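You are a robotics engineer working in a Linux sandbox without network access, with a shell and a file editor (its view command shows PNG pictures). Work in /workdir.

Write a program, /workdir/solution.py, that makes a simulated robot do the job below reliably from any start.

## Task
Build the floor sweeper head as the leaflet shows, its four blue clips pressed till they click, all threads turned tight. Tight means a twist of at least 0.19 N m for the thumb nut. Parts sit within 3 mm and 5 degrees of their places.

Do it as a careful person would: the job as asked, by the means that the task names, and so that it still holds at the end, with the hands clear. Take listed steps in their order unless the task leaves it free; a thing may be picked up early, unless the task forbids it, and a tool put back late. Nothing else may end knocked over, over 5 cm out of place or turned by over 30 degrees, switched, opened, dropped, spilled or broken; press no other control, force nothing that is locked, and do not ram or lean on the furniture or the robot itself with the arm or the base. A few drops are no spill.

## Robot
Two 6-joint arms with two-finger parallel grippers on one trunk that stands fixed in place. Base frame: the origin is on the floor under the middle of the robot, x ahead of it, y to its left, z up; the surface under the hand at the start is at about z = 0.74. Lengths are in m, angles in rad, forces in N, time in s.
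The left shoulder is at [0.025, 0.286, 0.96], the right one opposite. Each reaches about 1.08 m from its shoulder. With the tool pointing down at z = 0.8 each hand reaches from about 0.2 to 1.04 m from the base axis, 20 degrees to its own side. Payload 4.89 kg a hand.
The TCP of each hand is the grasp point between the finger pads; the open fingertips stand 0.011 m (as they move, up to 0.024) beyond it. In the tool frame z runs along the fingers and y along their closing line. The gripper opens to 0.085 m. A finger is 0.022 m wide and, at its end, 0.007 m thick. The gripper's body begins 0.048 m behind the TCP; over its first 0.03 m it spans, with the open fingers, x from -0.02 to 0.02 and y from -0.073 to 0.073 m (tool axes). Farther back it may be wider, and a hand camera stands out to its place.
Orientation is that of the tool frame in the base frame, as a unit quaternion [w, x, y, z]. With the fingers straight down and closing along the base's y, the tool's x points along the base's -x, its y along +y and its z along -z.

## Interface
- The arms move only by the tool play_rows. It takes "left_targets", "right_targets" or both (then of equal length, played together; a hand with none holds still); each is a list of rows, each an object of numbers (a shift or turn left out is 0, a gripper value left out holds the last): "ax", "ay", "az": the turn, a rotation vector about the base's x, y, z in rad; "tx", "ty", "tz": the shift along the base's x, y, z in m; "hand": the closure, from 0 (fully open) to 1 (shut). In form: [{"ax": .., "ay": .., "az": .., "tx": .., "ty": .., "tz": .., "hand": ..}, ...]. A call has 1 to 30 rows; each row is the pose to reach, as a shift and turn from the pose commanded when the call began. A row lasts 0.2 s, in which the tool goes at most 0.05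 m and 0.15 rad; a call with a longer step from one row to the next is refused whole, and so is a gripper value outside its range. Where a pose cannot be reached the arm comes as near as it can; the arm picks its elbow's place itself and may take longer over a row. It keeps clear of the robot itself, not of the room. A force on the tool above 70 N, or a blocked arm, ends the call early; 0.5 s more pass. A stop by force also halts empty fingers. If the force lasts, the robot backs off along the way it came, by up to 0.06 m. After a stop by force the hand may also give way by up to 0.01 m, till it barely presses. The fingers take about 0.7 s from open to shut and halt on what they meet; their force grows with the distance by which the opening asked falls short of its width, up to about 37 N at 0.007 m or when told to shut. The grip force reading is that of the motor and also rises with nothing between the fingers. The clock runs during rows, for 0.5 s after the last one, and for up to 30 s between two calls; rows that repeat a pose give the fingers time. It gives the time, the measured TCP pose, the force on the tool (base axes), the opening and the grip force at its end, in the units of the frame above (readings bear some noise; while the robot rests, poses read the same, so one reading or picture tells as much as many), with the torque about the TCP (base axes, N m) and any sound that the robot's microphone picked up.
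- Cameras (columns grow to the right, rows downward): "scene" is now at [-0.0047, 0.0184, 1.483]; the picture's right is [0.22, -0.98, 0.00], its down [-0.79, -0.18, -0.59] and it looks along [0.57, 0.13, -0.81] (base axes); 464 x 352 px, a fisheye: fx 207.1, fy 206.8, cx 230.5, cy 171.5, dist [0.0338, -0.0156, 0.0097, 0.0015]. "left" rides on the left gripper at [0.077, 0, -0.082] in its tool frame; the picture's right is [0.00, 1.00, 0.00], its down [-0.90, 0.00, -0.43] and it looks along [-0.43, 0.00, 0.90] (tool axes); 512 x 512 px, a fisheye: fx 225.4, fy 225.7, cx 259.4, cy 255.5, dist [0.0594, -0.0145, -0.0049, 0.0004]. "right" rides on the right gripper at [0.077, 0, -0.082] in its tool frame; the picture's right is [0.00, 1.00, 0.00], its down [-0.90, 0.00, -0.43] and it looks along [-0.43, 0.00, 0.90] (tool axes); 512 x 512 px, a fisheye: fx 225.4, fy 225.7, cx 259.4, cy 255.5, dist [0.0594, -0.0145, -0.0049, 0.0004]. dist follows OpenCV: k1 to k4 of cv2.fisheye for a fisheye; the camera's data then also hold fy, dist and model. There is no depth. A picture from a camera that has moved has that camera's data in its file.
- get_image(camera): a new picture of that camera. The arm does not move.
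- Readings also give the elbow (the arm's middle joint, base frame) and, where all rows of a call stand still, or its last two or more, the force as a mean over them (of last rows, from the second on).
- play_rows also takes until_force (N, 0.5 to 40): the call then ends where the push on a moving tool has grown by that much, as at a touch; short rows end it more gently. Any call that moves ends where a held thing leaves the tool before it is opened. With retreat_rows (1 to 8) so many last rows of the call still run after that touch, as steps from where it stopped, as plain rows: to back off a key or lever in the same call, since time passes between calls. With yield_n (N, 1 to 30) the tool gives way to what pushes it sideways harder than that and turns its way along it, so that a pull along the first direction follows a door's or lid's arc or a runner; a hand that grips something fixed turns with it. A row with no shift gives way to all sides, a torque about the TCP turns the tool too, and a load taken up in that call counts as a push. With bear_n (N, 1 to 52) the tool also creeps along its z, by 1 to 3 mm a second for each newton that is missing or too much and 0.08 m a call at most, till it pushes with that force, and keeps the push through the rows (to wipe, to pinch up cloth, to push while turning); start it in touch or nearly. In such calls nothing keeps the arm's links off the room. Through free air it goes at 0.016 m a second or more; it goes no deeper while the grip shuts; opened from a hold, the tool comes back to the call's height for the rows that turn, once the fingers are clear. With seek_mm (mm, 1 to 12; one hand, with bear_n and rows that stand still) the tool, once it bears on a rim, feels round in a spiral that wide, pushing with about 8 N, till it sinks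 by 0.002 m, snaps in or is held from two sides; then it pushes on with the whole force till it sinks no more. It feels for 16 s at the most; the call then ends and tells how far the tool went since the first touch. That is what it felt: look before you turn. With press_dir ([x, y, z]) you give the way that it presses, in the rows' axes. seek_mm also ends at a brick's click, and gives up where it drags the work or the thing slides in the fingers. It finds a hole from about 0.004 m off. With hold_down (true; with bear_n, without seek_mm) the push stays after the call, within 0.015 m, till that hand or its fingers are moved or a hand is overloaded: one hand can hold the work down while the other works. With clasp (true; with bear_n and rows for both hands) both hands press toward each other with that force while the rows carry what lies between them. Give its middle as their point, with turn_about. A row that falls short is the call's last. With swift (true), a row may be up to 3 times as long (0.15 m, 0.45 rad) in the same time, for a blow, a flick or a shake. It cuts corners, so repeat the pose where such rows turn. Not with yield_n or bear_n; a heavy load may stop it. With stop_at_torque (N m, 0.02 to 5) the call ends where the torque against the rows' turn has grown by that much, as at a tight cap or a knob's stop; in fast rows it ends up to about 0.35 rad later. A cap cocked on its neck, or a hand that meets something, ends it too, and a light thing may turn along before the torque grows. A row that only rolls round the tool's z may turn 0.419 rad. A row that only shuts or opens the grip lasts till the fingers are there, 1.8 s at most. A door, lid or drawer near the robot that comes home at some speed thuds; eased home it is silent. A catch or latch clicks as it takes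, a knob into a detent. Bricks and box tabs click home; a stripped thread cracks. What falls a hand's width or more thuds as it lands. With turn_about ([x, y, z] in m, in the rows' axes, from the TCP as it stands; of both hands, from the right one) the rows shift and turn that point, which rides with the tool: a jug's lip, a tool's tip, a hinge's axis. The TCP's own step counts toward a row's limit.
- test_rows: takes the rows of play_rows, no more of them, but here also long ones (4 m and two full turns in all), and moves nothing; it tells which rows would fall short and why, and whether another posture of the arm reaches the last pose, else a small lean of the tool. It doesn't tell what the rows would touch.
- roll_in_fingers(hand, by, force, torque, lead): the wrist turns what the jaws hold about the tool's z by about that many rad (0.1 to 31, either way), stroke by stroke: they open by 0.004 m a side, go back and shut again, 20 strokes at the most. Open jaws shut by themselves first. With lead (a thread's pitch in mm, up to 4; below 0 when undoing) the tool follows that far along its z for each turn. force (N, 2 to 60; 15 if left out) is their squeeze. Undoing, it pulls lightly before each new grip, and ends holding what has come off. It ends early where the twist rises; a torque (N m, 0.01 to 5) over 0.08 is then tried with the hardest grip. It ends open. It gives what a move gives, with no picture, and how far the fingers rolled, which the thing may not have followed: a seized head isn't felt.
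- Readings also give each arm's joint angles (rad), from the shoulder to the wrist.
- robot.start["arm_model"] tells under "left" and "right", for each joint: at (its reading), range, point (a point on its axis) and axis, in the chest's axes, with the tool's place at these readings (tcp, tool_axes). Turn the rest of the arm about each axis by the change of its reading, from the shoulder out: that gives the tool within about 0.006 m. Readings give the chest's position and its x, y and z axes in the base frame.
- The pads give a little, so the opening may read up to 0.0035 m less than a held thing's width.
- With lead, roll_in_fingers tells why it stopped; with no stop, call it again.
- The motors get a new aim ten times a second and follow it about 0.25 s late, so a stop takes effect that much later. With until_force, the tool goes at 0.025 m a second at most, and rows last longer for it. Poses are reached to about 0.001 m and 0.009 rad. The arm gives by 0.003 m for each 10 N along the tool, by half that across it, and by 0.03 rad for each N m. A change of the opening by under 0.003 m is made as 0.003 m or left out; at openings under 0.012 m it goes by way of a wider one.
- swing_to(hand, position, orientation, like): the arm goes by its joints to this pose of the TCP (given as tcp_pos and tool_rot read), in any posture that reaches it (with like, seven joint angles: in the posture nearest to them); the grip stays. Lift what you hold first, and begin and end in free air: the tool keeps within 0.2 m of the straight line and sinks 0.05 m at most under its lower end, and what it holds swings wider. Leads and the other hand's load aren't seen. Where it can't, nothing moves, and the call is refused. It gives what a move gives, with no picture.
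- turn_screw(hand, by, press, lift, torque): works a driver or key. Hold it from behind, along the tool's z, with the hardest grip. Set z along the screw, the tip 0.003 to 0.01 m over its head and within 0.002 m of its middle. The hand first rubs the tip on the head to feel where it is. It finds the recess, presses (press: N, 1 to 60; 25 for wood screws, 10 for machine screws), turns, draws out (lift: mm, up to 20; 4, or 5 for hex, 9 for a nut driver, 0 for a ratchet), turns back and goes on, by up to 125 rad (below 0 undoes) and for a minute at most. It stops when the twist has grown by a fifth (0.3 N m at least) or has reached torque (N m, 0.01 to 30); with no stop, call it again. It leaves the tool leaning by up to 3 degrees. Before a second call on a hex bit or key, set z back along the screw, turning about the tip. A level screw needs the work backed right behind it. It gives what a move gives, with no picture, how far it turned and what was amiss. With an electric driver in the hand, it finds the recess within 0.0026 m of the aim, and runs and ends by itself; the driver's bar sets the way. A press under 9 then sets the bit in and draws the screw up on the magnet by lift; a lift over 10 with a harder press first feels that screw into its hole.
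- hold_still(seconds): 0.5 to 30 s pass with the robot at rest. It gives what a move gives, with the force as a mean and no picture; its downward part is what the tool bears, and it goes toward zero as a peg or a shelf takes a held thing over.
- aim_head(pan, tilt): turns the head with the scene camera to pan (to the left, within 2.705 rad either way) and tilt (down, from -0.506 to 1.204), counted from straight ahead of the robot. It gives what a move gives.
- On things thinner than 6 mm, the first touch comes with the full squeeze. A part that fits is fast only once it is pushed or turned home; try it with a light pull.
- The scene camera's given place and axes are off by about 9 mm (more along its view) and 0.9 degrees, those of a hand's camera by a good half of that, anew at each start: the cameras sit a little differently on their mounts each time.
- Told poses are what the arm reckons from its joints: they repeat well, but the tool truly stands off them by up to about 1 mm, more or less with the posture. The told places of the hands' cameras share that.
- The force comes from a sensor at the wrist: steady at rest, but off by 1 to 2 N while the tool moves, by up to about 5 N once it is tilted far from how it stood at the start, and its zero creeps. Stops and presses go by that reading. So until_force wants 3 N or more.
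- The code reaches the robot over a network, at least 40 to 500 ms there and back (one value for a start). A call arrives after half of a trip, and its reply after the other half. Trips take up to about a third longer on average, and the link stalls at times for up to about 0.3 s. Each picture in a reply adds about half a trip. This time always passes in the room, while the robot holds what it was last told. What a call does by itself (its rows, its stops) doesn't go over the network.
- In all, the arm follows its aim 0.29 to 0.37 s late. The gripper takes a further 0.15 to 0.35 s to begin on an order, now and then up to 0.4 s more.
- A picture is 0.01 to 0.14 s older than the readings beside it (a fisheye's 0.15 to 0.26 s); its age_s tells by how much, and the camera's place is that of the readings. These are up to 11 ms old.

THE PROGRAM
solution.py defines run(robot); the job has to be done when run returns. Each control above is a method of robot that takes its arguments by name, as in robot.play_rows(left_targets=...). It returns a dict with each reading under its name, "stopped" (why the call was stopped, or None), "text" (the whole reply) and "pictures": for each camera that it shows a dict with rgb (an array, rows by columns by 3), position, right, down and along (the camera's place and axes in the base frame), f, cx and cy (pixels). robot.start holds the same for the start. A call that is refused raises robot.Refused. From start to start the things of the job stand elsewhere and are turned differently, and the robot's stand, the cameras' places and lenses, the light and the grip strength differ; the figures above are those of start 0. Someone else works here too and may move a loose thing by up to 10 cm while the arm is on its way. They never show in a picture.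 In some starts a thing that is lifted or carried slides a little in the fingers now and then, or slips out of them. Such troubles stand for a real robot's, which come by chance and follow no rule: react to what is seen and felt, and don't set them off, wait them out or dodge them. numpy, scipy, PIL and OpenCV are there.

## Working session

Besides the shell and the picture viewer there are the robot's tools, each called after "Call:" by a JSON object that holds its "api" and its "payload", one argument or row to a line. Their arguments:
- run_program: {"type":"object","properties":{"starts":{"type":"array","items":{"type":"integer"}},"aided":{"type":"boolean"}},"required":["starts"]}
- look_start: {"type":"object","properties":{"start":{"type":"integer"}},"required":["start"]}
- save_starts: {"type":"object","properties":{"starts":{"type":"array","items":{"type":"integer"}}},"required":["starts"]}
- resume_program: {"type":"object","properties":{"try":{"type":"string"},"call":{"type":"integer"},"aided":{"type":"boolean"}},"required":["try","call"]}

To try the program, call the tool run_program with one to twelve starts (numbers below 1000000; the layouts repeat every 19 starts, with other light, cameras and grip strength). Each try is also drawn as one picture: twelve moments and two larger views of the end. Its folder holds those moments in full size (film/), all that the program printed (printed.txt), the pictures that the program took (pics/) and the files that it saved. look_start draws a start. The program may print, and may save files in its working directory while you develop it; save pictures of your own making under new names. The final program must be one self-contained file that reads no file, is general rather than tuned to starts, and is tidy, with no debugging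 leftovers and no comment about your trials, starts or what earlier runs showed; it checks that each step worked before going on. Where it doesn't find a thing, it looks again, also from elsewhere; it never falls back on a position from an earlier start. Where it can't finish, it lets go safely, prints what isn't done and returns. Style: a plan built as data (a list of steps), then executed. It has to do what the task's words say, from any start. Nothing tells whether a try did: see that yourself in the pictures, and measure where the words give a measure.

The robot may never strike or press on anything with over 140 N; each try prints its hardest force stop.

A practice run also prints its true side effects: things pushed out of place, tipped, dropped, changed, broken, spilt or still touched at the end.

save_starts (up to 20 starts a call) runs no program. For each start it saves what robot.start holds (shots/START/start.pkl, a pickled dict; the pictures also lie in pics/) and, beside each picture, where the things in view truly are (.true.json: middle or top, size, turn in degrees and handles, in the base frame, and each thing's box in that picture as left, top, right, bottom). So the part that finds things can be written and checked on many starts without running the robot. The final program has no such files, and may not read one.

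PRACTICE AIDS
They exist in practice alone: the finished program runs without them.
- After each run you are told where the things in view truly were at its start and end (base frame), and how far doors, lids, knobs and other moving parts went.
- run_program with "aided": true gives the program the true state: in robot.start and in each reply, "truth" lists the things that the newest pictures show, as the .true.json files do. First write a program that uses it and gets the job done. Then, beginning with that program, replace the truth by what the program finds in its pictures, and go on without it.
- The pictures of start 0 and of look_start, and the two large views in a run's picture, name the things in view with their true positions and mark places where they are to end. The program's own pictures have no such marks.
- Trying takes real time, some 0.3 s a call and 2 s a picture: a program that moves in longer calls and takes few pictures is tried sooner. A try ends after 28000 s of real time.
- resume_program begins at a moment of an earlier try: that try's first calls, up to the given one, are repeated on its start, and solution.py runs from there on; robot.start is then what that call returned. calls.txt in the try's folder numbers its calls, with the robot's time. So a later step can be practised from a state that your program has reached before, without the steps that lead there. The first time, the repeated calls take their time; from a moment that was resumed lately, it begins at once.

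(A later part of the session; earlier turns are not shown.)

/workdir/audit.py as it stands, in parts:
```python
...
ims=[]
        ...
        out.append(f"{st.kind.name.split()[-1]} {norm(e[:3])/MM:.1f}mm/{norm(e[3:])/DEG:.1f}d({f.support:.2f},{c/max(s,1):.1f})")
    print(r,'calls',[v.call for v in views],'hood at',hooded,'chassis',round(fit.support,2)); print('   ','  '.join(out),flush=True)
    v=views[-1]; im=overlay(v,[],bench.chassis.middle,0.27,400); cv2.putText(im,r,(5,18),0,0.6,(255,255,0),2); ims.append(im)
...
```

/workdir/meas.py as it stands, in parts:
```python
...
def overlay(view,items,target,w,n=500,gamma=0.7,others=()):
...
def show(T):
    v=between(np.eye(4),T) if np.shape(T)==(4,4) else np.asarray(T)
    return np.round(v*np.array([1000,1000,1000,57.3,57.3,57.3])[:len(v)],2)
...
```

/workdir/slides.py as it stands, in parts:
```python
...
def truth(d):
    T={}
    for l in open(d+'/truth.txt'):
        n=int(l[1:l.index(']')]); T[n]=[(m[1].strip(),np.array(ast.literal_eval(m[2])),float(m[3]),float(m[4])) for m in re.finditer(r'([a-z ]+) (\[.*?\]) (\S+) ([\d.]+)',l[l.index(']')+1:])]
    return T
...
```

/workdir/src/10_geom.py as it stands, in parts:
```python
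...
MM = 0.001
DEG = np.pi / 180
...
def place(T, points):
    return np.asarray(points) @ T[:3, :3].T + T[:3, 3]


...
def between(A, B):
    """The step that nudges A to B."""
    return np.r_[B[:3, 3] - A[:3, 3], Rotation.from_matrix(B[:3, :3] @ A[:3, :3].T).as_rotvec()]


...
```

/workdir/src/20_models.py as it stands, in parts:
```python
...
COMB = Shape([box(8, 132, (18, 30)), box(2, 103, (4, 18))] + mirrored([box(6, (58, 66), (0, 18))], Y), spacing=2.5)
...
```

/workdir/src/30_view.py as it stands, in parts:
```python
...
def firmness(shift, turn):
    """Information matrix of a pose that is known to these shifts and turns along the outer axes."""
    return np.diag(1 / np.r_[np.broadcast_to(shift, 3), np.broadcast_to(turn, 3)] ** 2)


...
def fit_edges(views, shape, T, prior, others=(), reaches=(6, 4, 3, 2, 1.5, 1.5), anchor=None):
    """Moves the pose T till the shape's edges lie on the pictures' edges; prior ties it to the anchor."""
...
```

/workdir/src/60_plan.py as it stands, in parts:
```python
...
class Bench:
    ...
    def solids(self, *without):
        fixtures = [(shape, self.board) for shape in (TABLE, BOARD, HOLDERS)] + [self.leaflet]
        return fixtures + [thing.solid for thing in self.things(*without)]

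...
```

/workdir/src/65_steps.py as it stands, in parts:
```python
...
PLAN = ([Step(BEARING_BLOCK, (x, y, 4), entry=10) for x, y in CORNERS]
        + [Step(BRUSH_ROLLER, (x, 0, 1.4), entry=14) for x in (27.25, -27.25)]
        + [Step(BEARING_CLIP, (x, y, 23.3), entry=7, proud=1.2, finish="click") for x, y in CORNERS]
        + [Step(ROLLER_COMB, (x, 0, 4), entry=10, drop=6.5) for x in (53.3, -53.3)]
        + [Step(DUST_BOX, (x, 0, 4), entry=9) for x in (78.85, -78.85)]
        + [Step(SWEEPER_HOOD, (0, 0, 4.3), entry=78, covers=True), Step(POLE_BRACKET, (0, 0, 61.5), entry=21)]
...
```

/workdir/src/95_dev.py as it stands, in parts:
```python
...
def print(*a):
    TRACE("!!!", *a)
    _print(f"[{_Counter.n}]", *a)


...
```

View /workdir/tmp/a.png

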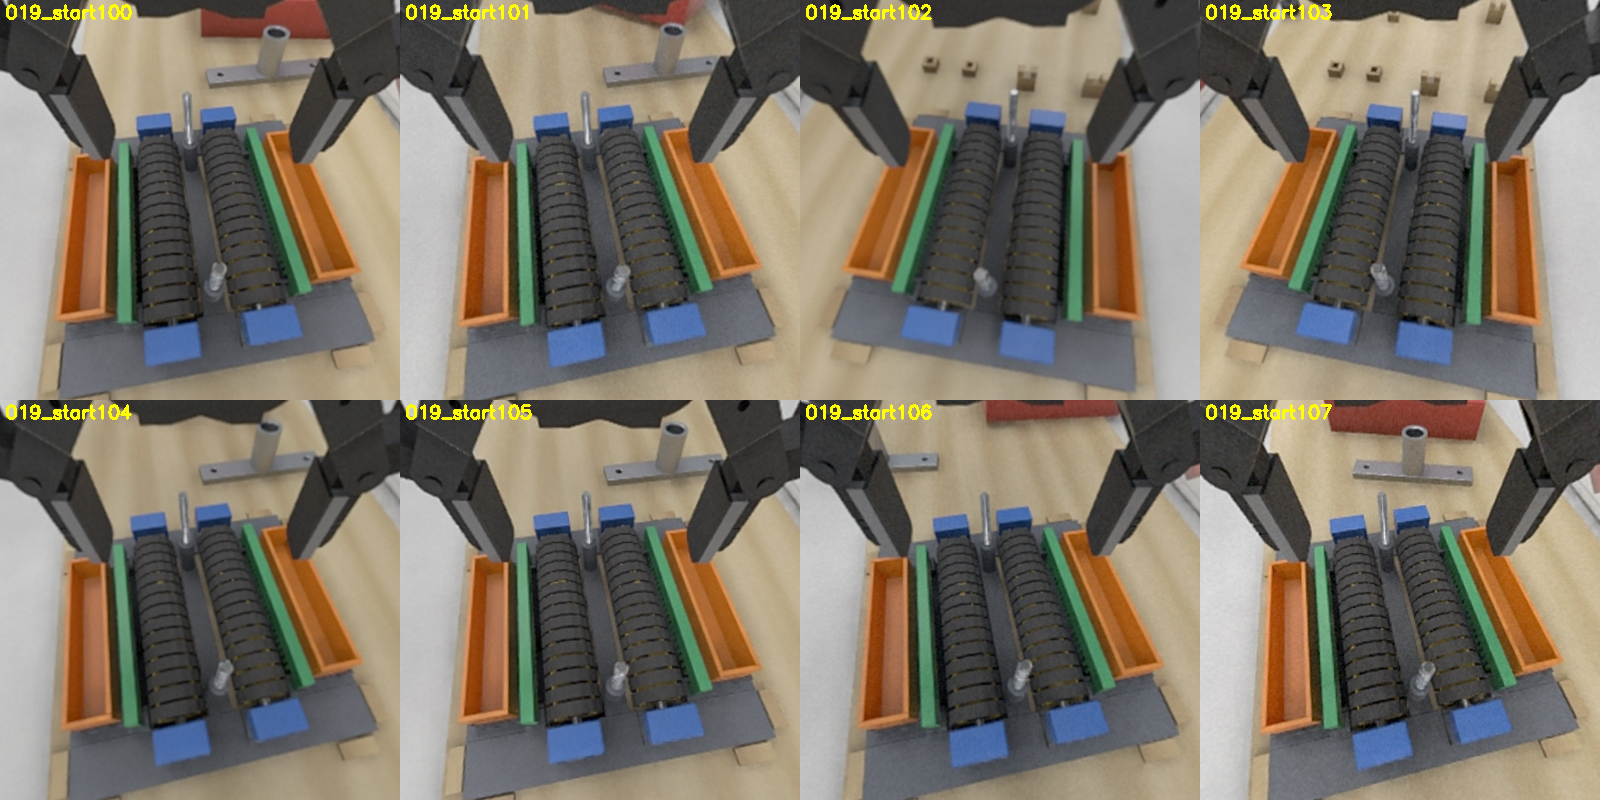

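```bash
cd /workdir && cat src/20_models.py; tail -c 1500 runs/018_start89/truth.txt; sed -n 1,136p src/95_dev.py | grep -n "truth" 
```

```text
# ---------------------------------------------------------------- the kit
# Every shape stands on z = 0 as it does in the finished head, with y along the rollers.

ALONG_Y = Rotation.from_rotvec(X * np.pi / 2).as_matrix()

PLATE_PIECES = (mirrored([box(200, (69, 100), (0, 4))], Y) + mirrored([box((46, 100), 138, (0, 4))], X)
                + [box(16, 138, (0, 4))])
PLATE = Shape(PLATE_PIECES, spacing=5)
CHASSIS = Shape(PLATE_PIECES
                + mirrored(frame(27.25, 80, 23.2, 15.2, 2.6, (4, 14)) + frame(53.3, 62, 7, 9, 2.7, (4, 14)), X, Y)
                + mirrored(frame(78.85, 0, 29.3, 121.3, 2.7, (4, 13)), X)
                + mirrored([rod(10.5, (4, 36.5), 0, 55), rod(5.4, (36.5, 82.5), 0, 55)], Y), spacing=4)
BLOCK = Shape([box(22, 14, (0, 11.3))]
              + mirrored([prism([(3.4, 11.3), (11, 11.3), (11, 26), (6, 26), (3.4, 22.6)], 14)], X), spacing=1.5)
CLIP = Shape([box(29, 16, (7, 16)), box(5.6, 12, (0, 7))]
             + mirrored([prism([(11.6, 7), (14.5, 7), (14.5, 0), (13, 0), (11.6, 2.2)], 14)], X), spacing=1.5)
ROLLER = Shape([rod(35, (-68, 68)) @ ALONG_Y + (0, 0, 17.5), rod(5, (-86, 86)) @ ALONG_Y + (0, 0, 17.5)], spacing=3)
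COMB = Shape([box(8, 132, (18, 30)), box(2, 103, (4, 18))] + mirrored([box(6, (58, 66), (0, 18))], Y), spacing=2.5)
BIN = Shape([box(28, 120, (0, 3))] + frame(0, 0, 22.2, 114.2, 2.9, (3, 28)), spacing=3)
HOOD = Shape([box(200, 200, (0, 43)), box(31.6, 152, (43, 57))], [(0, y, 57, 7) for y in (-55, 55)], spacing=5)
BRACKET = Shape([box(26, 140, (0, 8)), rod(25.9, (8, 48))], [(0, -55, 8, 7), (0, 55, 8, 7), (0, 0, 48, 19)], spacing=3)
NUT = Shape([rod(15.5, (0, 4.3)), rod(25.6, (4.3, 14.7))], [(0, 0, 14.7, 6.4)], spacing=1.5)

# The workplace, in the chassis's frame: the board with its holders, and the room behind it that the leaflet may take.
TABLE_Z = -10 * MM
TABLE = Shape([box(1200, 1600, (-60, -10))], spacing=400)
BOARD = Shape([box((-115, 215), 880, (-10, 0))], spacing=20)
HOLDERS = Shape([box(20, 10, (0, 27)) + (x, -235 + y, 0) for x in (-75, -5) for y in (-77, 77)]
                + [box(15, 17, (0, 8)) + (x, -235 + y, 0) for x in (60, 105) for y in (-62, 62)], spacing=4)
LEAFLET_ROOM = Shape([prism([(220, -10), (440, -10), (440, 290), (355, 290)], 520) - (0, 20, 0)], spacing=15)

# The leaflet's sheet and its whole stand, from the middle of its lower edge.
SHEET = Shape([prism([(0, 0), (3, 0), (144, 265), (141, 265)], 420)], spacing=6)
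STAND = Shape([prism([(-7, 0), (195, 0), (155, 272), (134, 272)], 428)], spacing=15)

# Colours, relative to the white table.
WOOD, WHITE = (0.74, 0.61, 0.49), (1.0, 1.0, 1.0)
BLUE, GREEN, ORANGE, RED = (0.27, 0.46, 0.89), (0.36, 0.74, 0.46), (0.78, 0.38, 0.11), (0.82, 0.28, 0.25)
PALETTE = [WOOD, WHITE, BLUE, GREEN, ORANGE, RED]
WHITE_LEVEL = 180.0

UPRIGHT, ON_HEAD, ON_SIDE, ON_FACE = (0, 0, 0), (0, np.pi, 0), (0, np.pi / 2, 0), (np.pi / 2, 0, 0)


@dataclass(eq=False)
class Kind:
    """A kind of part. Its sites are where it can be gripped: the closing line, the point between the fingertips
    and the width there, in mm, the best first. Its rests are the ways it can lie. Bluest is the most by which
    its blue may outweigh its red, which tells a plain grey from the slate of the chassis."""
    name: str
    number: int
    shape: Shape
    colour: tuple
    brightness: tuple = (0.1, 2.0)
    rests: tuple = (UPRIGHT,)
    sites: list = field(default_factory=list)
    bluest: float = np.inf
    hollow: bool = False


@dataclass(eq=False)
class Thing:
    kind: Kind
    pose: np.ndarray

    @property
    def solid(self):
        return self.kind.shape, self.pose

    @property
    def middle(self):
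        return place(self.pose, self.kind.shape.middle)

    def fills(self, T):
        """Whether the thing takes up the same room as it would at T, judged by its upper half. A roller has play
        along its axle, so it has to be centred too."""
        shape, off = self.kind.shape, inverse(T) @ self.pose
        upper = shape.corners[shape.corners[:, 2] > shape.middle[2]]
        near = shape.distance(place(off, upper)).max() < 2.5 * MM + shape.radius / 100
        return near and tilt(off) < 15 * DEG and (shape is not ROLLER or abs(off[1, 3]) < 2.3 * MM)


ANY_REST, LONG_REST = (UPRIGHT, ON_SIDE, ON_FACE, ON_HEAD), (UPRIGHT, ON_SIDE, ON_HEAD)
STATIONS = (0, -16, 16, -32, 32)
BASE = Kind("chassis", 1, CHASSIS, WHITE, (0.27, 0.66))
BEARING_BLOCK = Kind("bearing block", 4, BLOCK, WHITE, (0.5, 2.0), ANY_REST,
                     [(X, (0, 0, 15), 22), (Y, (0, 0, 15), 14), (Z, (0, 0, 13), 26)], bluest=1.06)
BRUSH_ROLLER = Kind("brush roller", 2, ROLLER, WHITE, (0.0, 0.38), bluest=1.06,
                    sites=[(X, (0, y, 13.5), 35) for y in (*STATIONS, -54, 54)]
                    + [(X, (0, y, 13.5), 5) for y in (-82, 82)])
BEARING_CLIP = Kind("bearing clip", 4, CLIP, BLUE, rests=ANY_REST,
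                    sites=[(X, (0, 0, 8), 29), (Y, (0, 0, 10), 16), (Z, (0, 0, 8), 16)])
ROLLER_COMB = Kind("roller comb", 2, COMB, GREEN, rests=LONG_REST,
                   sites=[(X, (0, y, 24.5), 8) for y in STATIONS] + [(Z, (0, y, 15), 30) for y in (-60, 60)])
DUST_BOX = Kind("dust box", 2, BIN, ORANGE, rests=LONG_REST,
                sites=[(X, (x, y, 14), 2.9) for y in STATIONS for x in (-12.55, 12.55)]
                + [(line, (0, y, 14), 28) for line in (X, Z) for y in (-40, 40)])
SWEEPER_HOOD = Kind("hood", 1, HOOD, RED, sites=[(X, (0, y, 47.5), 32) for y in (0, -16, 16)], hollow=True)
POLE_BRACKET = Kind("pole bracket", 1, BRACKET, WHITE, (0.1, 2.0), (UPRIGHT, ON_SIDE),
                    [(X, (0, y, 4.5), 26) for y in (0, -16, 16)] + [(Z, (0, y, 4), 8) for y in (-50, 50)])
THUMB_NUT = Kind("thumb nut", 2, NUT, WHITE, (0.0, 0.36), LONG_REST,
                 [((np.cos(a), np.sin(a), 0), (0, 0, z), 25.6) for z in (6, 10) for a in np.arange(8) * np.pi / 8])
LARGEST_FIRST = [SWEEPER_HOOD, BRUSH_ROLLER, DUST_BOX, ROLLER_COMB, POLE_BRACKET, BEARING_CLIP, THUMB_NUT,
                 BEARING_BLOCK]
 0.094, 0.769] -90.0 0; dust box [0.659, 0.095, 0.768] -90.0 0; sweeper hood [0.581, 0.096, 0.783] 90.0 0; pole bracket [0.581, 0.096, 0.835] -90.0 0; thumb nut [0.58, 0.15, 0.827] -146.0 0; thumb nut [0.581, 0.04, 0.833] 94.0 0; sweeper frame [0.581, 0.095, 0.791] -90.0 0; sweeper kit board [0.631, 0.094, 0.757] -90.0 0; sweeper leaflet [0.918, 0.102, 0.873] -88.0 0
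[544] brush roller [0.607, 0.095, 0.769] -90.0 11; roller comb [0.633, 0.095, 0.769] 90.0 0; dust box [0.501, 0.095, 0.768] -90.0 0; brush roller [0.554, 0.093, 0.769] -90.0 11; roller comb [0.527, 0.094, 0.769] -90.0 0; dust box [0.659, 0.095, 0.768] -90.0 0; sweeper hood [0.581, 0.095, 0.783] 90.0 0; pole bracket [0.581, 0.095, 0.835] -90.0 0; thumb nut [0.58, 0.15, 0.827] -146.0 0; thumb nut [0.58, 0.04, 0.827] 66.0 0; sweeper frame [0.58, 0.095, 0.791] -90.0 0; sweeper kit board [0.631, 0.094, 0.757] -90.0 0; sweeper leaflet [0.918, 0.102, 0.873] -88.0 0
[546] brush roller [0.607, 0.095, 0.769] -90.0 11; roller comb [0.633, 0.095, 0.769] 90.0 0; dust box [0.501, 0.095, 0.768] -90.0 0; brush roller [0.554, 0.093, 0.769] -90.0 11; roller comb [0.527, 0.094, 0.769] -90.0 0; dust box [0.659, 0.095, 0.768] -90.0 0; sweeper hood [0.581, 0.095, 0.783] 90.0 0; pole bracket [0.581, 0.095, 0.835] -90.0 0; thumb nut [0.58, 0.15, 0.827] -146.0 0; thumb nut [0.58, 0.04, 0.827] 66.0 0; sweeper frame [0.58, 0.095, 0.791] -90.0 0; sweeper kit board [0.631, 0.094, 0.757] -90.0 0; sweeper leaflet [0.918, 0.102, 0.873] -88.0 0
34:def _against_truth(thing):
35:    near = [t for t in _Counter.truth if t["name"].endswith(thing.kind.name)]
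44:    k = dict(tag=tag, call=_Counter.n, picture=view.picture, pose=view.pose, white=view.white, items=[(k.name, T) for k, T in items], truth=_Counter.truth, **more)
46:        _against_truth(Thing(kind, T))
52:    k = dict(views=[(v.picture, v.pose, v.white, v.blockers[0][1]) for v in views], bench=_bench_data(bench), truth=list(_Counter.truths.values()))
59:    truth, truths = [], {}
68:            if name == "get_image" and reply.get("truth"):
69:                _Counter.truth = reply["truth"]["things"] if isinstance(reply["truth"], dict) else reply["truth"]
70:                open("truth.txt", "a").write(f"[{_Counter.n}] " + "; ".join(f"{t['name']} {t['centre']} {t['yaw']} {t['tilt']}" for t in _Counter.truth) + "\n")
71:                _Counter.truths.update({(t["name"], tuple(np.round(t["centre"], 2))): {**t, "call": _Counter.n} for t in _Counter.truth})
98:    state = dict(index=index, calls=_Counter.n, start={k: v for k, v in arms[0].robot.start.items() if k not in ("pictures", "truth")},
99:                 readings={k: v for k, v in arms[0].readings.items() if k not in ("pictures", "truth")},
116:    _Counter.usual = set(proxy.start) | {"truth", "pictures"}
```

```bash
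cd /workdir && python3 - <<'E'
import glob,re,collections
# true tilt/offset of inner parts at the end of all aided runs
tilts=collections.defaultdict(list)
for f in sorted(glob.glob('runs/01[0-8]_*/truth.txt')):
    lines=open(f).read().strip().split('\n')
    last=None
    for l in lines[::-1]:
        if 'sweeper frame' in l and l.count('roller comb')==2 and re.search(r'sweeper hood \[[^\]]*0\.783\]',l): last=l;break
    if not last: continue
    items=re.findall(r'([a-z ]+) \[([^\]]*)\] (\S+) (\S+?)(?:;|$)',last)
    fr=[i for i in items if 'frame' in i[0]][0]; c=[float(x) for x in fr[1].split(',')]
    s=[]
    for n,p,y,t in items:
        p=[float(x) for x in p.split(',')]
        if 'comb' in n: s.append(f"dx{abs(p[0]-c[0])*1000-53.3:+.1f} dy{(p[1]-c[1])*1000:+.0f} z{p[2]} tilt{t}")
    print(f[5:-10],s)
E
./py audit.py 018_start{79,84,89,90}
```

```text
012_start23 ['dx-0.3 dy+0 z0.769 tilt0', 'dx-0.3 dy-1 z0.769 tilt0']
012_start27 ['dx-0.3 dy+0 z0.769 tilt0', 'dx-0.3 dy+0 z0.769 tilt0']
012_start28 ['dx-0.3 dy+0 z0.769 tilt0', 'dx-0.3 dy+0 z0.769 tilt0']
012_start32 ['dx-0.3 dy+1 z0.769 tilt0', 'dx-0.3 dy+0 z0.769 tilt0']
013_start38 ['dx-0.3 dy+0 z0.769 tilt0', 'dx-0.3 dy+0 z0.769 tilt0']
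013_start40 ['dx-0.3 dy+0 z0.769 tilt0', 'dx-0.3 dy+0 z0.769 tilt0']
013_start41 ['dx-0.3 dy+1 z0.769 tilt0', 'dx-0.3 dy+0 z0.769 tilt0']
013_start42 ['dx-0.3 dy+1 z0.769 tilt0', 'dx-0.3 dy+1 z0.769 tilt0']
013_start43 ['dx-0.3 dy-1 z0.769 tilt0', 'dx-0.3 dy+0 z0.769 tilt0']
013_start45 ['dx-0.3 dy+0 z0.769 tilt0', 'dx-0.3 dy+1 z0.769 tilt0']
013_start48 ['dx-0.3 dy+0 z0.769 tilt0', 'dx-0.3 dy+0 z0.769 tilt0']
014_start38 ['dx-0.3 dy+0 z0.769 tilt0', 'dx-0.3 dy+1 z0.769 tilt0']
014_start53 ['dx-0.3 dy+0 z0.769 tilt0', 'dx-0.3 dy+1 z0.769 tilt0']
016_start64 ['dx-0.3 dy+0 z0.769 tilt0', 'dx-0.3 dy+1 z0.769 tilt0']
016_start65 ['dx-0.3 dy+0 z0.769 tilt0', 'dx+0.7 dy+0 z0.769 tilt0']
016_start66 ['dx-0.3 dy+0 z0.769 tilt0', 'dx-0.3 dy-1 z0.769 tilt0']
016_start70 ['dx-0.3 dy+0 z0.769 tilt0', 'dx-0.3 dy+0 z0.769 tilt0']
018_start79 ['dx+0.7 dy+0 z0.769 tilt0', 'dx-0.3 dy+0 z0.769 tilt0']
018_start80 ['dx+0.7 dy-1 z0.769 tilt0', 'dx-0.3 dy+0 z0.769 tilt0']
018_start84 ['dx-0.3 dy+0 z0.769 tilt0', 'dx-0.3 dy+0 z0.769 tilt0']
018_start87 ['dx-0.3 dy+1 z0.769 tilt0', 'dx-0.3 dy+1 z0.769 tilt0']
018_start89 ['dx-0.3 dy+0 z0.769 tilt0', 'dx-0.3 dy-1 z0.769 tilt0']
018_start90 ['dx-0.3 dy+0 z0.769 tilt0', 'dx-0.3 dy+0 z0.769 tilt0']
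018_start79 calls [553, 555] hood at 567 chassis 0.46
    roller 0.8mm/0.1d(0.53,1.0)  roller 2.5mm/1.9d(0.38,1.0)  clip 1.5mm/2.7d(0.67,0.9)  clip 0.6mm/0.9d(0.73,1.0)  clip 0.9mm/2.1d(0.68,0.9)  clip 0.8mm/1.8d(0.68,1.0)  comb 1.7mm/1.4d(0.66,1.0)  comb 1.2mm/1.4d(0.61,1.0)  box 0.4mm/0.4d(0.76,1.0)  box 0.8mm/0.8d(0.74,0.8)
018_start84 calls [487, 489] hood at 499 chassis 0.41
    roller 1.1mm/1.3d(0.45,1.0)  roller 4.1mm/3.3d(0.32,1.0)  clip 1.1mm/0.9d(0.63,1.0)  clip 2.6mm/2.0d(0.64,0.9)  clip 1.8mm/2.6d(0.56,1.0)  clip 0.6mm/2.6d(0.69,0.9)  comb 0.6mm/0.5d(0.57,1.0)  comb 0.6mm/0.4d(0.58,0.9)  box 0.7mm/0.6d(0.77,1.0)  box 1.0mm/0.6d(0.71,0.9)
018_start89 calls [440, 442] hood at 452 chassis 0.42
    roller 1.3mm/0.8d(0.45,1.0)  roller 2.5mm/4.1d(0.32,1.0)  clip 1.4mm/2.3d(0.63,0.9)  clip 1.2mm/1.3d(0.64,1.0)  clip 0.9mm/1.6d(0.67,1.0)  clip 1.8mm/2.0d(0.64,1.0)  comb 1.0mm/0.9d(0.59,1.0)  comb 1.0mm/0.9d(0.60,1.0)  box 0.8mm/0.8d(0.74,1.0)  box 1.4mm/0.8d(0.71,0.9)
018_start90 calls [469, 471] hood at 480 chassis 0.41
    roller 1.0mm/0.4d(0.48,1.0)  roller 1.7mm/0.2d(0.36,1.0)  clip 1.3mm/1.6d(0.59,1.0)  clip 0.8mm/1.2d(0.63,0.9)  clip 1.2mm/1.3d(0.61,1.0)  clip 0.6mm/2.0d(0.67,0.9)  comb 1.7mm/3.0d(0.57,1.0)  comb 0.8mm/0.3d(0.62,1.0)  box 0.6mm/0.3d(0.76,1.0)  box 1.0mm/0.7d(0.69,0.9)
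```

```bash
cd /workdir && python3 - <<'E'
s=open('audit.py').read()
s=s.replace("    print(r,'calls'","""    if os.environ.get('COMB'):
        t=bench.fitted[PLAN[11]]; oth=bench.solids(t)[3:]
        f=fit_edges(views,COMB,t.pose,firmness(3*MM,5*DEG),oth,(5,4,3,2,1.5,1.5))
        g=fit_edges(views,COMB,t.pose,firmness(3*MM,5*DEG),oth,(2,1.5,1.5,1.5))
        top=np.array([0,0,30*MM])
        print('   free',show(between(t.pose,f.pose)),round(f.support,2),'top off',((place(f.pose,top)-place(t.pose,top))/MM).round(1),'| from seat, short reach',show(between(t.pose,g.pose)),round(g.support,2))
        for v in views:
            for P in (t.pose,f.pose): ims.append(overlay(v,[(COMB,P)],t.middle,0.16,400,others=oth))
        continue
    print(r,'calls'""")
open('audit.py','w').write(s)
E
COMB=1 ./py audit.py 019_start10{4,5,6}; sed -n 51,53p meas.py
```

```text
   free [ 4.1  -0.32  1.97  0.05 -7.51 -0.06] 0.58 top off [ 0.2 -0.3  1.7] | from seat, short reach [ 0.58 -0.07  1.64 -0.16 -0.82  0.02] 0.58
   free [-5.74 -1.03  2.17  0.12 11.79  0.36] 0.51 top off [ 0.4 -1.1  1.5] | from seat, short reach [ 0.61 -0.29  0.61 -0.61 -0.4   0.24] 0.62
   free [-6.05 -0.95  2.88 -0.55 12.31  0.08] 0.52 top off [ 0.4 -0.7  2.2] | from seat, short reach [ 0.73 -0.24  0.97 -0.4  -0.41  0.06] 0.63
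def show(T):
    v=between(np.eye(4),T) if np.shape(T)==(4,4) else np.asarray(T)
    return np.round(v*np.array([1000,1000,1000,57.3,57.3,57.3])[:len(v)],2)
```

View /workdir/tmp/a.png

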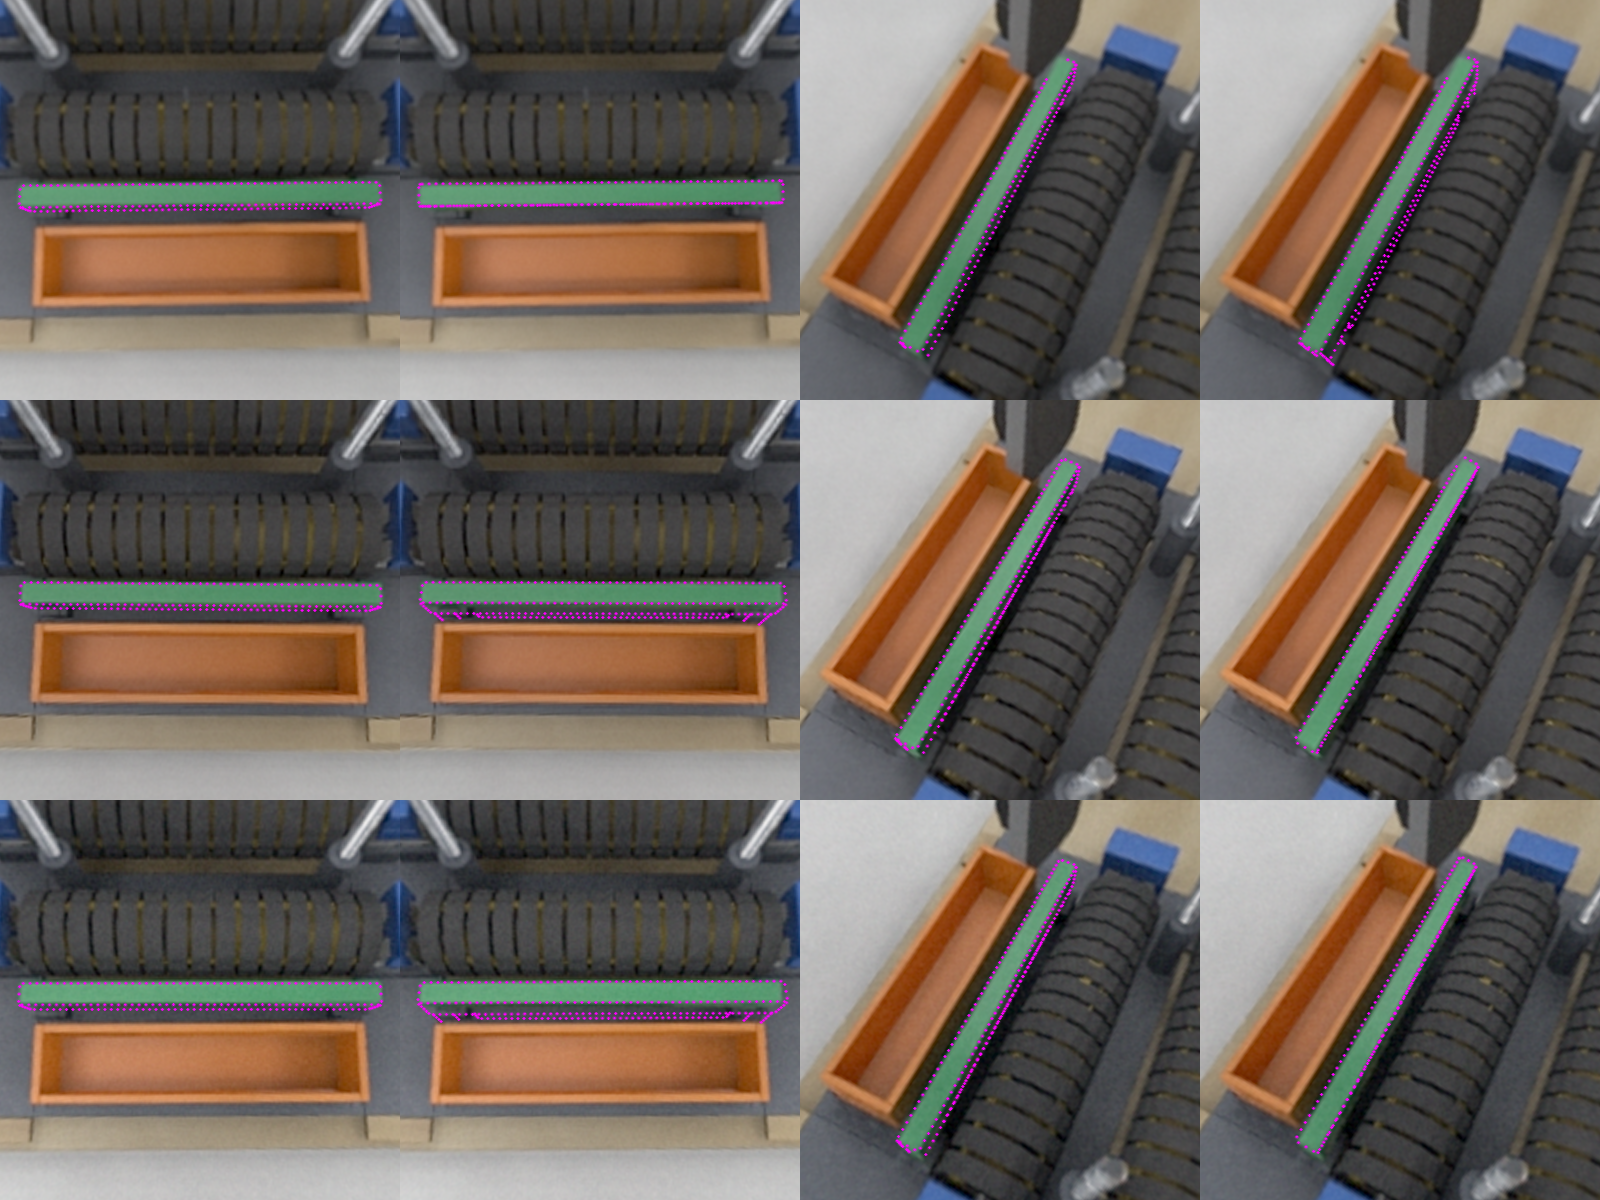

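Call:
{"api": "run_program", "payload": {
  "starts": [108,109,110,111,112,113,114,115]
}}

```text
start 108: the program ran to its end; ended at 1308 s after 462 calls; force stops 0; side effects: none; picture: runs/020_start108/film.png
truly, at the start (base frame, m): bearing block middle [0.765, 0.284, 0.763], turned 11.0 degrees; bearing block middle [0.535, 0.396, 0.763], turned 85.0 degrees; bearing block middle [0.574, 0.251, 0.763], turned 12.0 degrees; bearing block middle [0.476, 0.235, 0.763], turned -160.0 degrees; brush roller middle [0.506, -0.141, 0.77], turned -90.0 degrees; roller comb middle [0.645, -0.097, 0.77], turned 100.0 degrees; dust box middle [0.746, 0.134, 0.764], turned -90.0 degrees; brush roller middle [0.576, -0.141, 0.77], turned -90.0 degrees; roller comb middle [0.735, -0.304, 0.754], turned -59.0 degrees; dust box middle [0.732, 0.009, 0.764], turned 121.0 degrees; sweeper hood middle [0.714, 0.472, 0.779], turned -162.0 degrees; pole bracket middle [0.686, 0.269, 0.774], turned 0.0 degrees; bearing clip middle [0.731, -0.225, 0.758], turned -35.0 degrees; bearing clip middle [0.492, -0.369, 0.748], turned -90.0 degrees; bearing clip middle [0.609, -0.368, 0.748], turned 14.0 degrees; bearing clip middle [0.795, -0.147, 0.758], turned -94.0 degrees
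truly, at the end (base frame, m): sweeper hood middle [0.58, 0.093, 0.783], turned 90.0 degrees; pole bracket middle [0.58, 0.093, 0.835], turned -91.0 degrees; thumb nut middle [0.58, 0.148, 0.827], turned -53.0 degrees; thumb nut middle [0.58, 0.038, 0.827], turned 65.0 degrees; motor boot middle [0.445, -0.64, 0.76], turned -90.0 degrees; tank seal middle [0.525, -0.62, 0.746], turned -90.0 degrees; motor middle [0.455, -0.725, 0.782], turned -90.0 degrees; clean tank middle [0.64, -0.615, 0.799], turned -90.0 degrees; tank seal middle [0.525, -0.7, 0.746], turned -90.0 degrees; strainer middle [0.59, -0.7, 0.753], turned -90.0 degrees; impeller middle [0.455, -0.805, 0.748], turned -90.0 degrees
The sweeper head is built.

start 109: the program ran to its end; ended at 1388 s after 457 calls; force stops 0; side effects: none; picture: runs/020_start109/film.png
truly, at the start (base frame, m): bearing block middle [0.634, 0.385, 0.763], turned 45.0 degrees; bearing block middle [0.636, 0.457, 0.763], turned 170.0 degrees; bearing block middle [0.641, 0.505, 0.763], turned 110.0 degrees; bearing block middle [0.647, 0.347, 0.763], turned 23.0 degrees; brush roller middle [0.606, -0.141, 0.77], turned -90.0 degrees; roller comb middle [0.854, -0.342, 0.754], turned 60.0 degrees; dust box middle [0.838, 0.19, 0.764], turned -75.0 degrees; brush roller middle [0.676, -0.141, 0.77], turned -90.0 degrees; roller comb middle [0.786, -0.141, 0.765], turned -90.0 degrees; dust box middle [0.846, -0.021, 0.764], turned -90.0 degrees; sweeper hood middle [0.814, 0.458, 0.779], turned 22.0 degrees; pole bracket middle [0.786, 0.269, 0.774], turned 0.0 degrees; bearing clip middle [0.592, -0.32, 0.758], turned 22.0 degrees; bearing clip middle [0.718, -0.317, 0.758], turned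 18.0 degrees; bearing clip middle [0.675, -0.302, 0.758], turned 57.0 degrees; bearing clip middle [0.883, -0.161, 0.758], turned -24.0 degrees
truly, at the end (base frame, m): sweeper hood middle [0.68, 0.095, 0.783], turned -90.0 degrees; pole bracket middle [0.681, 0.094, 0.835], turned -90.0 degrees; thumb nut middle [0.68, 0.15, 0.827], turned 158.0 degrees; thumb nut middle [0.68, 0.04, 0.827], turned -58.0 degrees; motor boot middle [0.545, -0.64, 0.76], turned -90.0 degrees; tank seal middle [0.625, -0.62, 0.746], turned -90.0 degrees; motor middle [0.555, -0.725, 0.782], turned -90.0 degrees; clean tank middle [0.74, -0.615, 0.799], turned -90.0 degrees; impeller middle [0.555, -0.805, 0.748], turned -90.0 degrees
The sweeper head is built.

start 110: the program ran to its end; ended at 1243 s after 469 calls; force stops 0; side effects: none; picture: runs/020_start110/film.png
truly, at the start (base frame, m): bearing block middle [0.781, 0.313, 0.763], turned 116.0 degrees; bearing block middle [0.548, 0.339, 0.763], turned 133.0 degrees; bearing block middle [0.654, 0.282, 0.763], turned 58.0 degrees; bearing block middle [0.748, 0.249, 0.763], turned -115.0 degrees; brush roller middle [0.556, -0.091, 0.77], turned -90.0 degrees; roller comb middle [0.691, -0.091, 0.765], turned -90.0 degrees; dust box middle [0.625, 0.398, 0.764], turned -2.0 degrees; brush roller middle [0.626, -0.091, 0.77], turned -90.0 degrees; roller comb middle [0.852, -0.175, 0.751], turned -103.0 degrees; dust box middle [0.796, 0.029, 0.764], turned -90.0 degrees; sweeper hood middle [0.689, 0.531, 0.779], turned -2.0 degrees; pole bracket middle [0.649, 0.348, 0.774], turned 3.0 degrees; bearing clip middle [0.689, -0.266, 0.758], turned -106.0 degrees; bearing clip middle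 [0.534, -0.248, 0.758], turned -149.0 degrees; bearing clip middle [0.703, -0.212, 0.758], turned 28.0 degrees; bearing clip middle [0.598, -0.234, 0.758], turned -22.0 degrees
truly, at the end (base frame, m): sweeper hood middle [0.631, 0.143, 0.783], turned -90.0 degrees; pole bracket middle [0.631, 0.143, 0.835], turned -90.0 degrees; thumb nut middle [0.631, 0.198, 0.827], turned -179.0 degrees; thumb nut middle [0.63, 0.088, 0.827], turned -102.0 degrees; motor boot middle [0.495, -0.59, 0.76], turned -90.0 degrees; motor middle [0.505, -0.675, 0.782], turned -90.0 degrees; tank seal middle [0.575, -0.57, 0.746], turned -90.0 degrees; tank seal middle [0.575, -0.65, 0.746], turned -90.0 degrees; clean tank middle [0.69, -0.565, 0.799], turned -90.0 degrees; strainer middle [0.64, -0.65, 0.753], turned -90.0 degrees; impeller middle [0.505, -0.755, 0.748], turned -90.0 degrees; filler cap middle [0.715, -0.65, 0.754], turned -90.0 degrees
bearing clip at x 27.25, y -80 mm on the chassis: the fingers did not close on the bearing clip as they should.
The sweeper head is built.

start 111: the program ran to its end; ended at 1277 s after 481 calls; force stops 0; side effects: none; picture: runs/020_start111/film.png
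truly, at the start (base frame, m): bearing block middle [0.631, 0.316, 0.763], turned -155.0 degrees; bearing block middle [0.593, 0.258, 0.763], turned 10.0 degrees; bearing block middle [0.584, 0.478, 0.763], turned 67.0 degrees; bearing block middle [0.586, 0.439, 0.763], turned -22.0 degrees; brush roller middle [0.556, -0.191, 0.77], turned -90.0 degrees; roller comb middle [0.812, -0.283, 0.762], turned -11.0 degrees; dust box middle [0.774, 0.125, 0.764], turned -78.0 degrees; brush roller middle [0.626, -0.191, 0.77], turned -90.0 degrees; roller comb middle [0.704, -0.156, 0.765], turned 63.0 degrees; dust box middle [0.788, -0.016, 0.764], turned 77.0 degrees; sweeper hood middle [0.765, 0.377, 0.779], turned -91.0 degrees; pole bracket middle [0.736, 0.219, 0.774], turned 0.0 degrees; bearing clip middle [0.525, -0.331, 0.758], turned -120.0 degrees; bearing clip middle [0.72, -0.318, 0.758], turned -94.0 degrees; bearing clip middle [0.78, -0.233, 0.758], turned 166.0 degrees; bearing clip middle [0.868, -0.242, 0.748], turned 167.0 degrees
truly, at the end (base frame, m): sweeper hood middle [0.631, 0.046, 0.783], turned 90.0 degrees; pole bracket middle [0.631, 0.045, 0.835], turned -90.0 degrees; thumb nut middle [0.631, 0.1, 0.827], turned 169.0 degrees; thumb nut middle [0.631, -0.01, 0.827], turned 152.0 degrees; motor boot middle [0.495, -0.69, 0.76], turned -90.0 degrees; tank seal middle [0.575, -0.67, 0.746], turned -90.0 degrees; motor middle [0.505, -0.775, 0.782], turned -90.0 degrees; clean tank middle [0.69, -0.665, 0.799], turned -90.0 degrees; tank seal middle [0.575, -0.75, 0.746], turned -90.0 degrees; strainer middle [0.64, -0.75, 0.753], turned -90.0 degrees; impeller middle [0.505, -0.855, 0.748], turned -90.0 degrees
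bearing block at x 27.25, y 80 mm on the chassis: the fingers did not close on the bearing block as they should.
brush roller at x 27.25, y 0 mm on the chassis: the right hand fell short of its aim (stopped in row 6 (right hand): the held thing left the tool; the commanded pose is now the measured one).
The sweeper head is built.

start 112: the program ran to its end; ended at 1224 s after 459 calls; force stops 0; side effects: none; picture: runs/020_start112/film.png
truly, at the start (base frame, m): bearing block middle [0.571, 0.274, 0.763], turned -89.0 degrees; bearing block middle [0.467, 0.267, 0.763], turned -104.0 degrees; bearing block middle [0.506, 0.348, 0.763], turned -80.0 degrees; bearing block middle [0.473, 0.4, 0.763], turned -19.0 degrees; brush roller middle [0.506, -0.141, 0.77], turned -90.0 degrees; roller comb middle [0.641, -0.141, 0.765], turned -90.0 degrees; dust box middle [0.746, 0.134, 0.764], turned -90.0 degrees; brush roller middle [0.576, -0.141, 0.77], turned -90.0 degrees; roller comb middle [0.686, -0.141, 0.765], turned -90.0 degrees; dust box middle [0.731, 0.013, 0.764], turned 109.0 degrees; sweeper hood middle [0.729, 0.481, 0.777], turned 103.0 degrees; pole bracket middle [0.686, 0.269, 0.774], turned 0.0 degrees; bearing clip middle [0.471, -0.303, 0.758], turned 52.0 degrees; bearing clip middle [0.674, -0.331, 0.758], turned 132.0 degrees; bearing clip middle [0.626, -0.244, 0.758], turned 46.0 degrees; bearing clip middle [0.769, -0.259, 0.758], turned 139.0 degrees
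truly, at the end (base frame, m): sweeper hood middle [0.581, 0.094, 0.783], turned -90.0 degrees; pole bracket middle [0.581, 0.094, 0.835], turned -90.0 degrees; thumb nut middle [0.58, 0.149, 0.827], turned -6.0 degrees; thumb nut middle [0.58, 0.039, 0.827], turned -19.0 degrees; motor boot middle [0.445, -0.64, 0.76], turned -90.0 degrees; tank seal middle [0.525, -0.62, 0.746], turned -90.0 degrees; motor middle [0.455, -0.725, 0.782], turned -90.0 degrees; clean tank middle [0.64, -0.615, 0.799], turned -90.0 degrees; tank seal middle [0.525, -0.7, 0.746], turned -90.0 degrees; strainer middle [0.59, -0.7, 0.753], turned -90.0 degrees; impeller middle [0.455, -0.805, 0.748], turned -90.0 degrees
bearing clip at x -27.25, y 80 mm on the chassis: the fingers did not close on the bearing clip as they should.
The sweeper head is built.

start 113: the program ran to its end; ended at 1203 s after 450 calls; force stops 0; side effects: none; picture: runs/020_start113/film.png
truly, at the start (base frame, m): bearing block middle [0.478, 0.231, 0.763], turned -85.0 degrees; bearing block middle [0.525, 0.375, 0.763], turned -157.0 degrees; bearing block middle [0.572, 0.366, 0.763], turned -38.0 degrees; bearing block middle [0.534, 0.326, 0.763], turned -59.0 degrees; brush roller middle [0.506, -0.141, 0.77], turned -90.0 degrees; roller comb middle [0.756, -0.316, 0.762], turned -64.0 degrees; dust box middle [0.746, 0.134, 0.764], turned -90.0 degrees; brush roller middle [0.576, -0.141, 0.77], turned -90.0 degrees; roller comb middle [0.685, -0.061, 0.77], turned -102.0 degrees; dust box middle [0.746, -0.021, 0.764], turned -90.0 degrees; sweeper hood middle [0.744, 0.468, 0.777], turned 149.0 degrees; pole bracket middle [0.686, 0.269, 0.774], turned 0.0 degrees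; bearing clip middle [0.476, -0.341, 0.758], turned 153.0 degrees; bearing clip middle [0.645, -0.369, 0.748], turned -25.0 degrees; bearing clip middle [0.64, -0.162, 0.758], turned -41.0 degrees; bearing clip middle [0.633, -0.312, 0.758], turned -91.0 degrees
truly, at the end (base frame, m): sweeper hood middle [0.581, 0.094, 0.783], turned 90.0 degrees; pole bracket middle [0.581, 0.094, 0.835], turned -90.0 degrees; thumb nut middle [0.581, 0.039, 0.827], turned 87.0 degrees; thumb nut middle [0.58, 0.149, 0.827], turned -23.0 degrees; motor boot middle [0.445, -0.64, 0.76], turned -90.0 degrees; tank seal middle [0.525, -0.62, 0.746], turned -90.0 degrees; motor middle [0.455, -0.725, 0.782], turned -90.0 degrees; clean tank middle [0.64, -0.615, 0.799], turned -90.0 degrees; tank seal middle [0.525, -0.7, 0.746], turned -90.0 degrees; strainer middle [0.59, -0.7, 0.753], turned -90.0 degrees; impeller middle [0.455, -0.805, 0.748], turned -90.0 degrees
The sweeper head is built.

start 114: the program ran to its end; ended at 1220 s after 450 calls; force stops 0; side effects: none; picture: runs/020_start114/film.png
truly, at the start (base frame, m): bearing block middle [0.622, 0.408, 0.763], turned 70.0 degrees; bearing block middle [0.62, 0.304, 0.763], turned 47.0 degrees; bearing block middle [0.812, 0.223, 0.763], turned -25.0 degrees; bearing block middle [0.621, 0.448, 0.763], turned -168.0 degrees; brush roller middle [0.656, -0.191, 0.77], turned -90.0 degrees; roller comb middle [0.798, -0.229, 0.765], turned -81.0 degrees; dust box middle [0.87, 0.079, 0.764], turned -104.0 degrees; brush roller middle [0.726, -0.191, 0.77], turned -90.0 degrees; roller comb middle [0.934, -0.282, 0.765], turned 93.0 degrees; dust box middle [0.896, -0.071, 0.764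], turned -90.0 degrees; sweeper hood middle [0.861, 0.443, 0.778], turned 133.0 degrees; pole bracket middle [0.672, 0.207, 0.774], turned -15.0 degrees; bearing clip middle [0.643, -0.361, 0.758], turned -91.0 degrees; bearing clip middle [0.83, -0.161, 0.758], turned 156.0 degrees; bearing clip middle [0.884, -0.366, 0.758], turned -99.0 degrees; bearing clip middle [0.693, -0.314, 0.758], turned -25.0 degrees
truly, at the end (base frame, m): sweeper hood middle [0.73, 0.045, 0.783], turned 90.0 degrees; pole bracket middle [0.73, 0.045, 0.835], turned -90.0 degrees; thumb nut middle [0.73, -0.011, 0.827], turned -75.0 degrees; thumb nut middle [0.73, 0.099, 0.827], turned -29.0 degrees; motor boot middle [0.595, -0.69, 0.76], turned -90.0 degrees; motor middle [0.605, -0.775, 0.782], turned -90.0 degrees
The sweeper head is built.

start 115: the program ran to its end; ended at 1420 s after 460 calls; force stops 0; side effects: none; picture: runs/020_start115/film.png
truly, at the start (base frame, m): bearing block middle [0.477, 0.276, 0.763], turned -177.0 degrees; bearing block middle [0.467, 0.551, 0.763], turned -111.0 degrees; bearing block middle [0.568, 0.329, 0.763], turned -13.0 degrees; bearing block middle [0.478, 0.334, 0.763], turned 123.0 degrees; brush roller middle [0.506, -0.091, 0.77], turned -90.0 degrees; roller comb middle [0.67, -0.321, 0.76], turned 131.0 degrees; dust box middle [0.746, 0.184, 0.764], turned -90.0 degrees; brush roller middle [0.576, -0.091, 0.77], turned -90.0 degrees; roller comb middle [0.459, -0.236, 0.753], turned 36.0 degrees; dust box middle [0.746, 0.029, 0.764], turned -90.0 degrees; sweeper hood middle [0.682, 0.553, 0.779], turned 126.0 degrees; pole bracket middle [0.686, 0.319, 0.774], turned 0.0 degrees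; bearing clip middle [0.636, -0.072, 0.758], turned 124.0 degrees; bearing clip middle [0.792, -0.13, 0.758], turned -137.0 degrees; bearing clip middle [0.747, -0.274, 0.758], turned 94.0 degrees; bearing clip middle [0.569, -0.212, 0.758], turned 160.0 degrees
truly, at the end (base frame, m): sweeper hood middle [0.58, 0.145, 0.783], turned 90.0 degrees; pole bracket middle [0.58, 0.145, 0.835], turned -90.0 degrees; thumb nut middle [0.58, 0.2, 0.827], turned -140.0 degrees; thumb nut middle [0.58, 0.09, 0.827], turned 15.0 degrees; motor boot middle [0.445, -0.59, 0.76], turned -90.0 degrees; tank seal middle [0.525, -0.57, 0.746], turned -90.0 degrees; motor middle [0.455, -0.675, 0.782], turned -90.0 degrees; clean tank middle [0.64, -0.565, 0.799], turned -90.0 degrees; tank seal middle [0.525, -0.65, 0.746], turned -90.0 degrees; strainer middle [0.59, -0.65, 0.753], turned -90.0 degrees; impeller middle [0.455, -0.755, 0.748], turned -90.0 degrees; filler cap middle [0.665, -0.65, 0.754], turned -90.0 degrees
The sweeper head is built.
```

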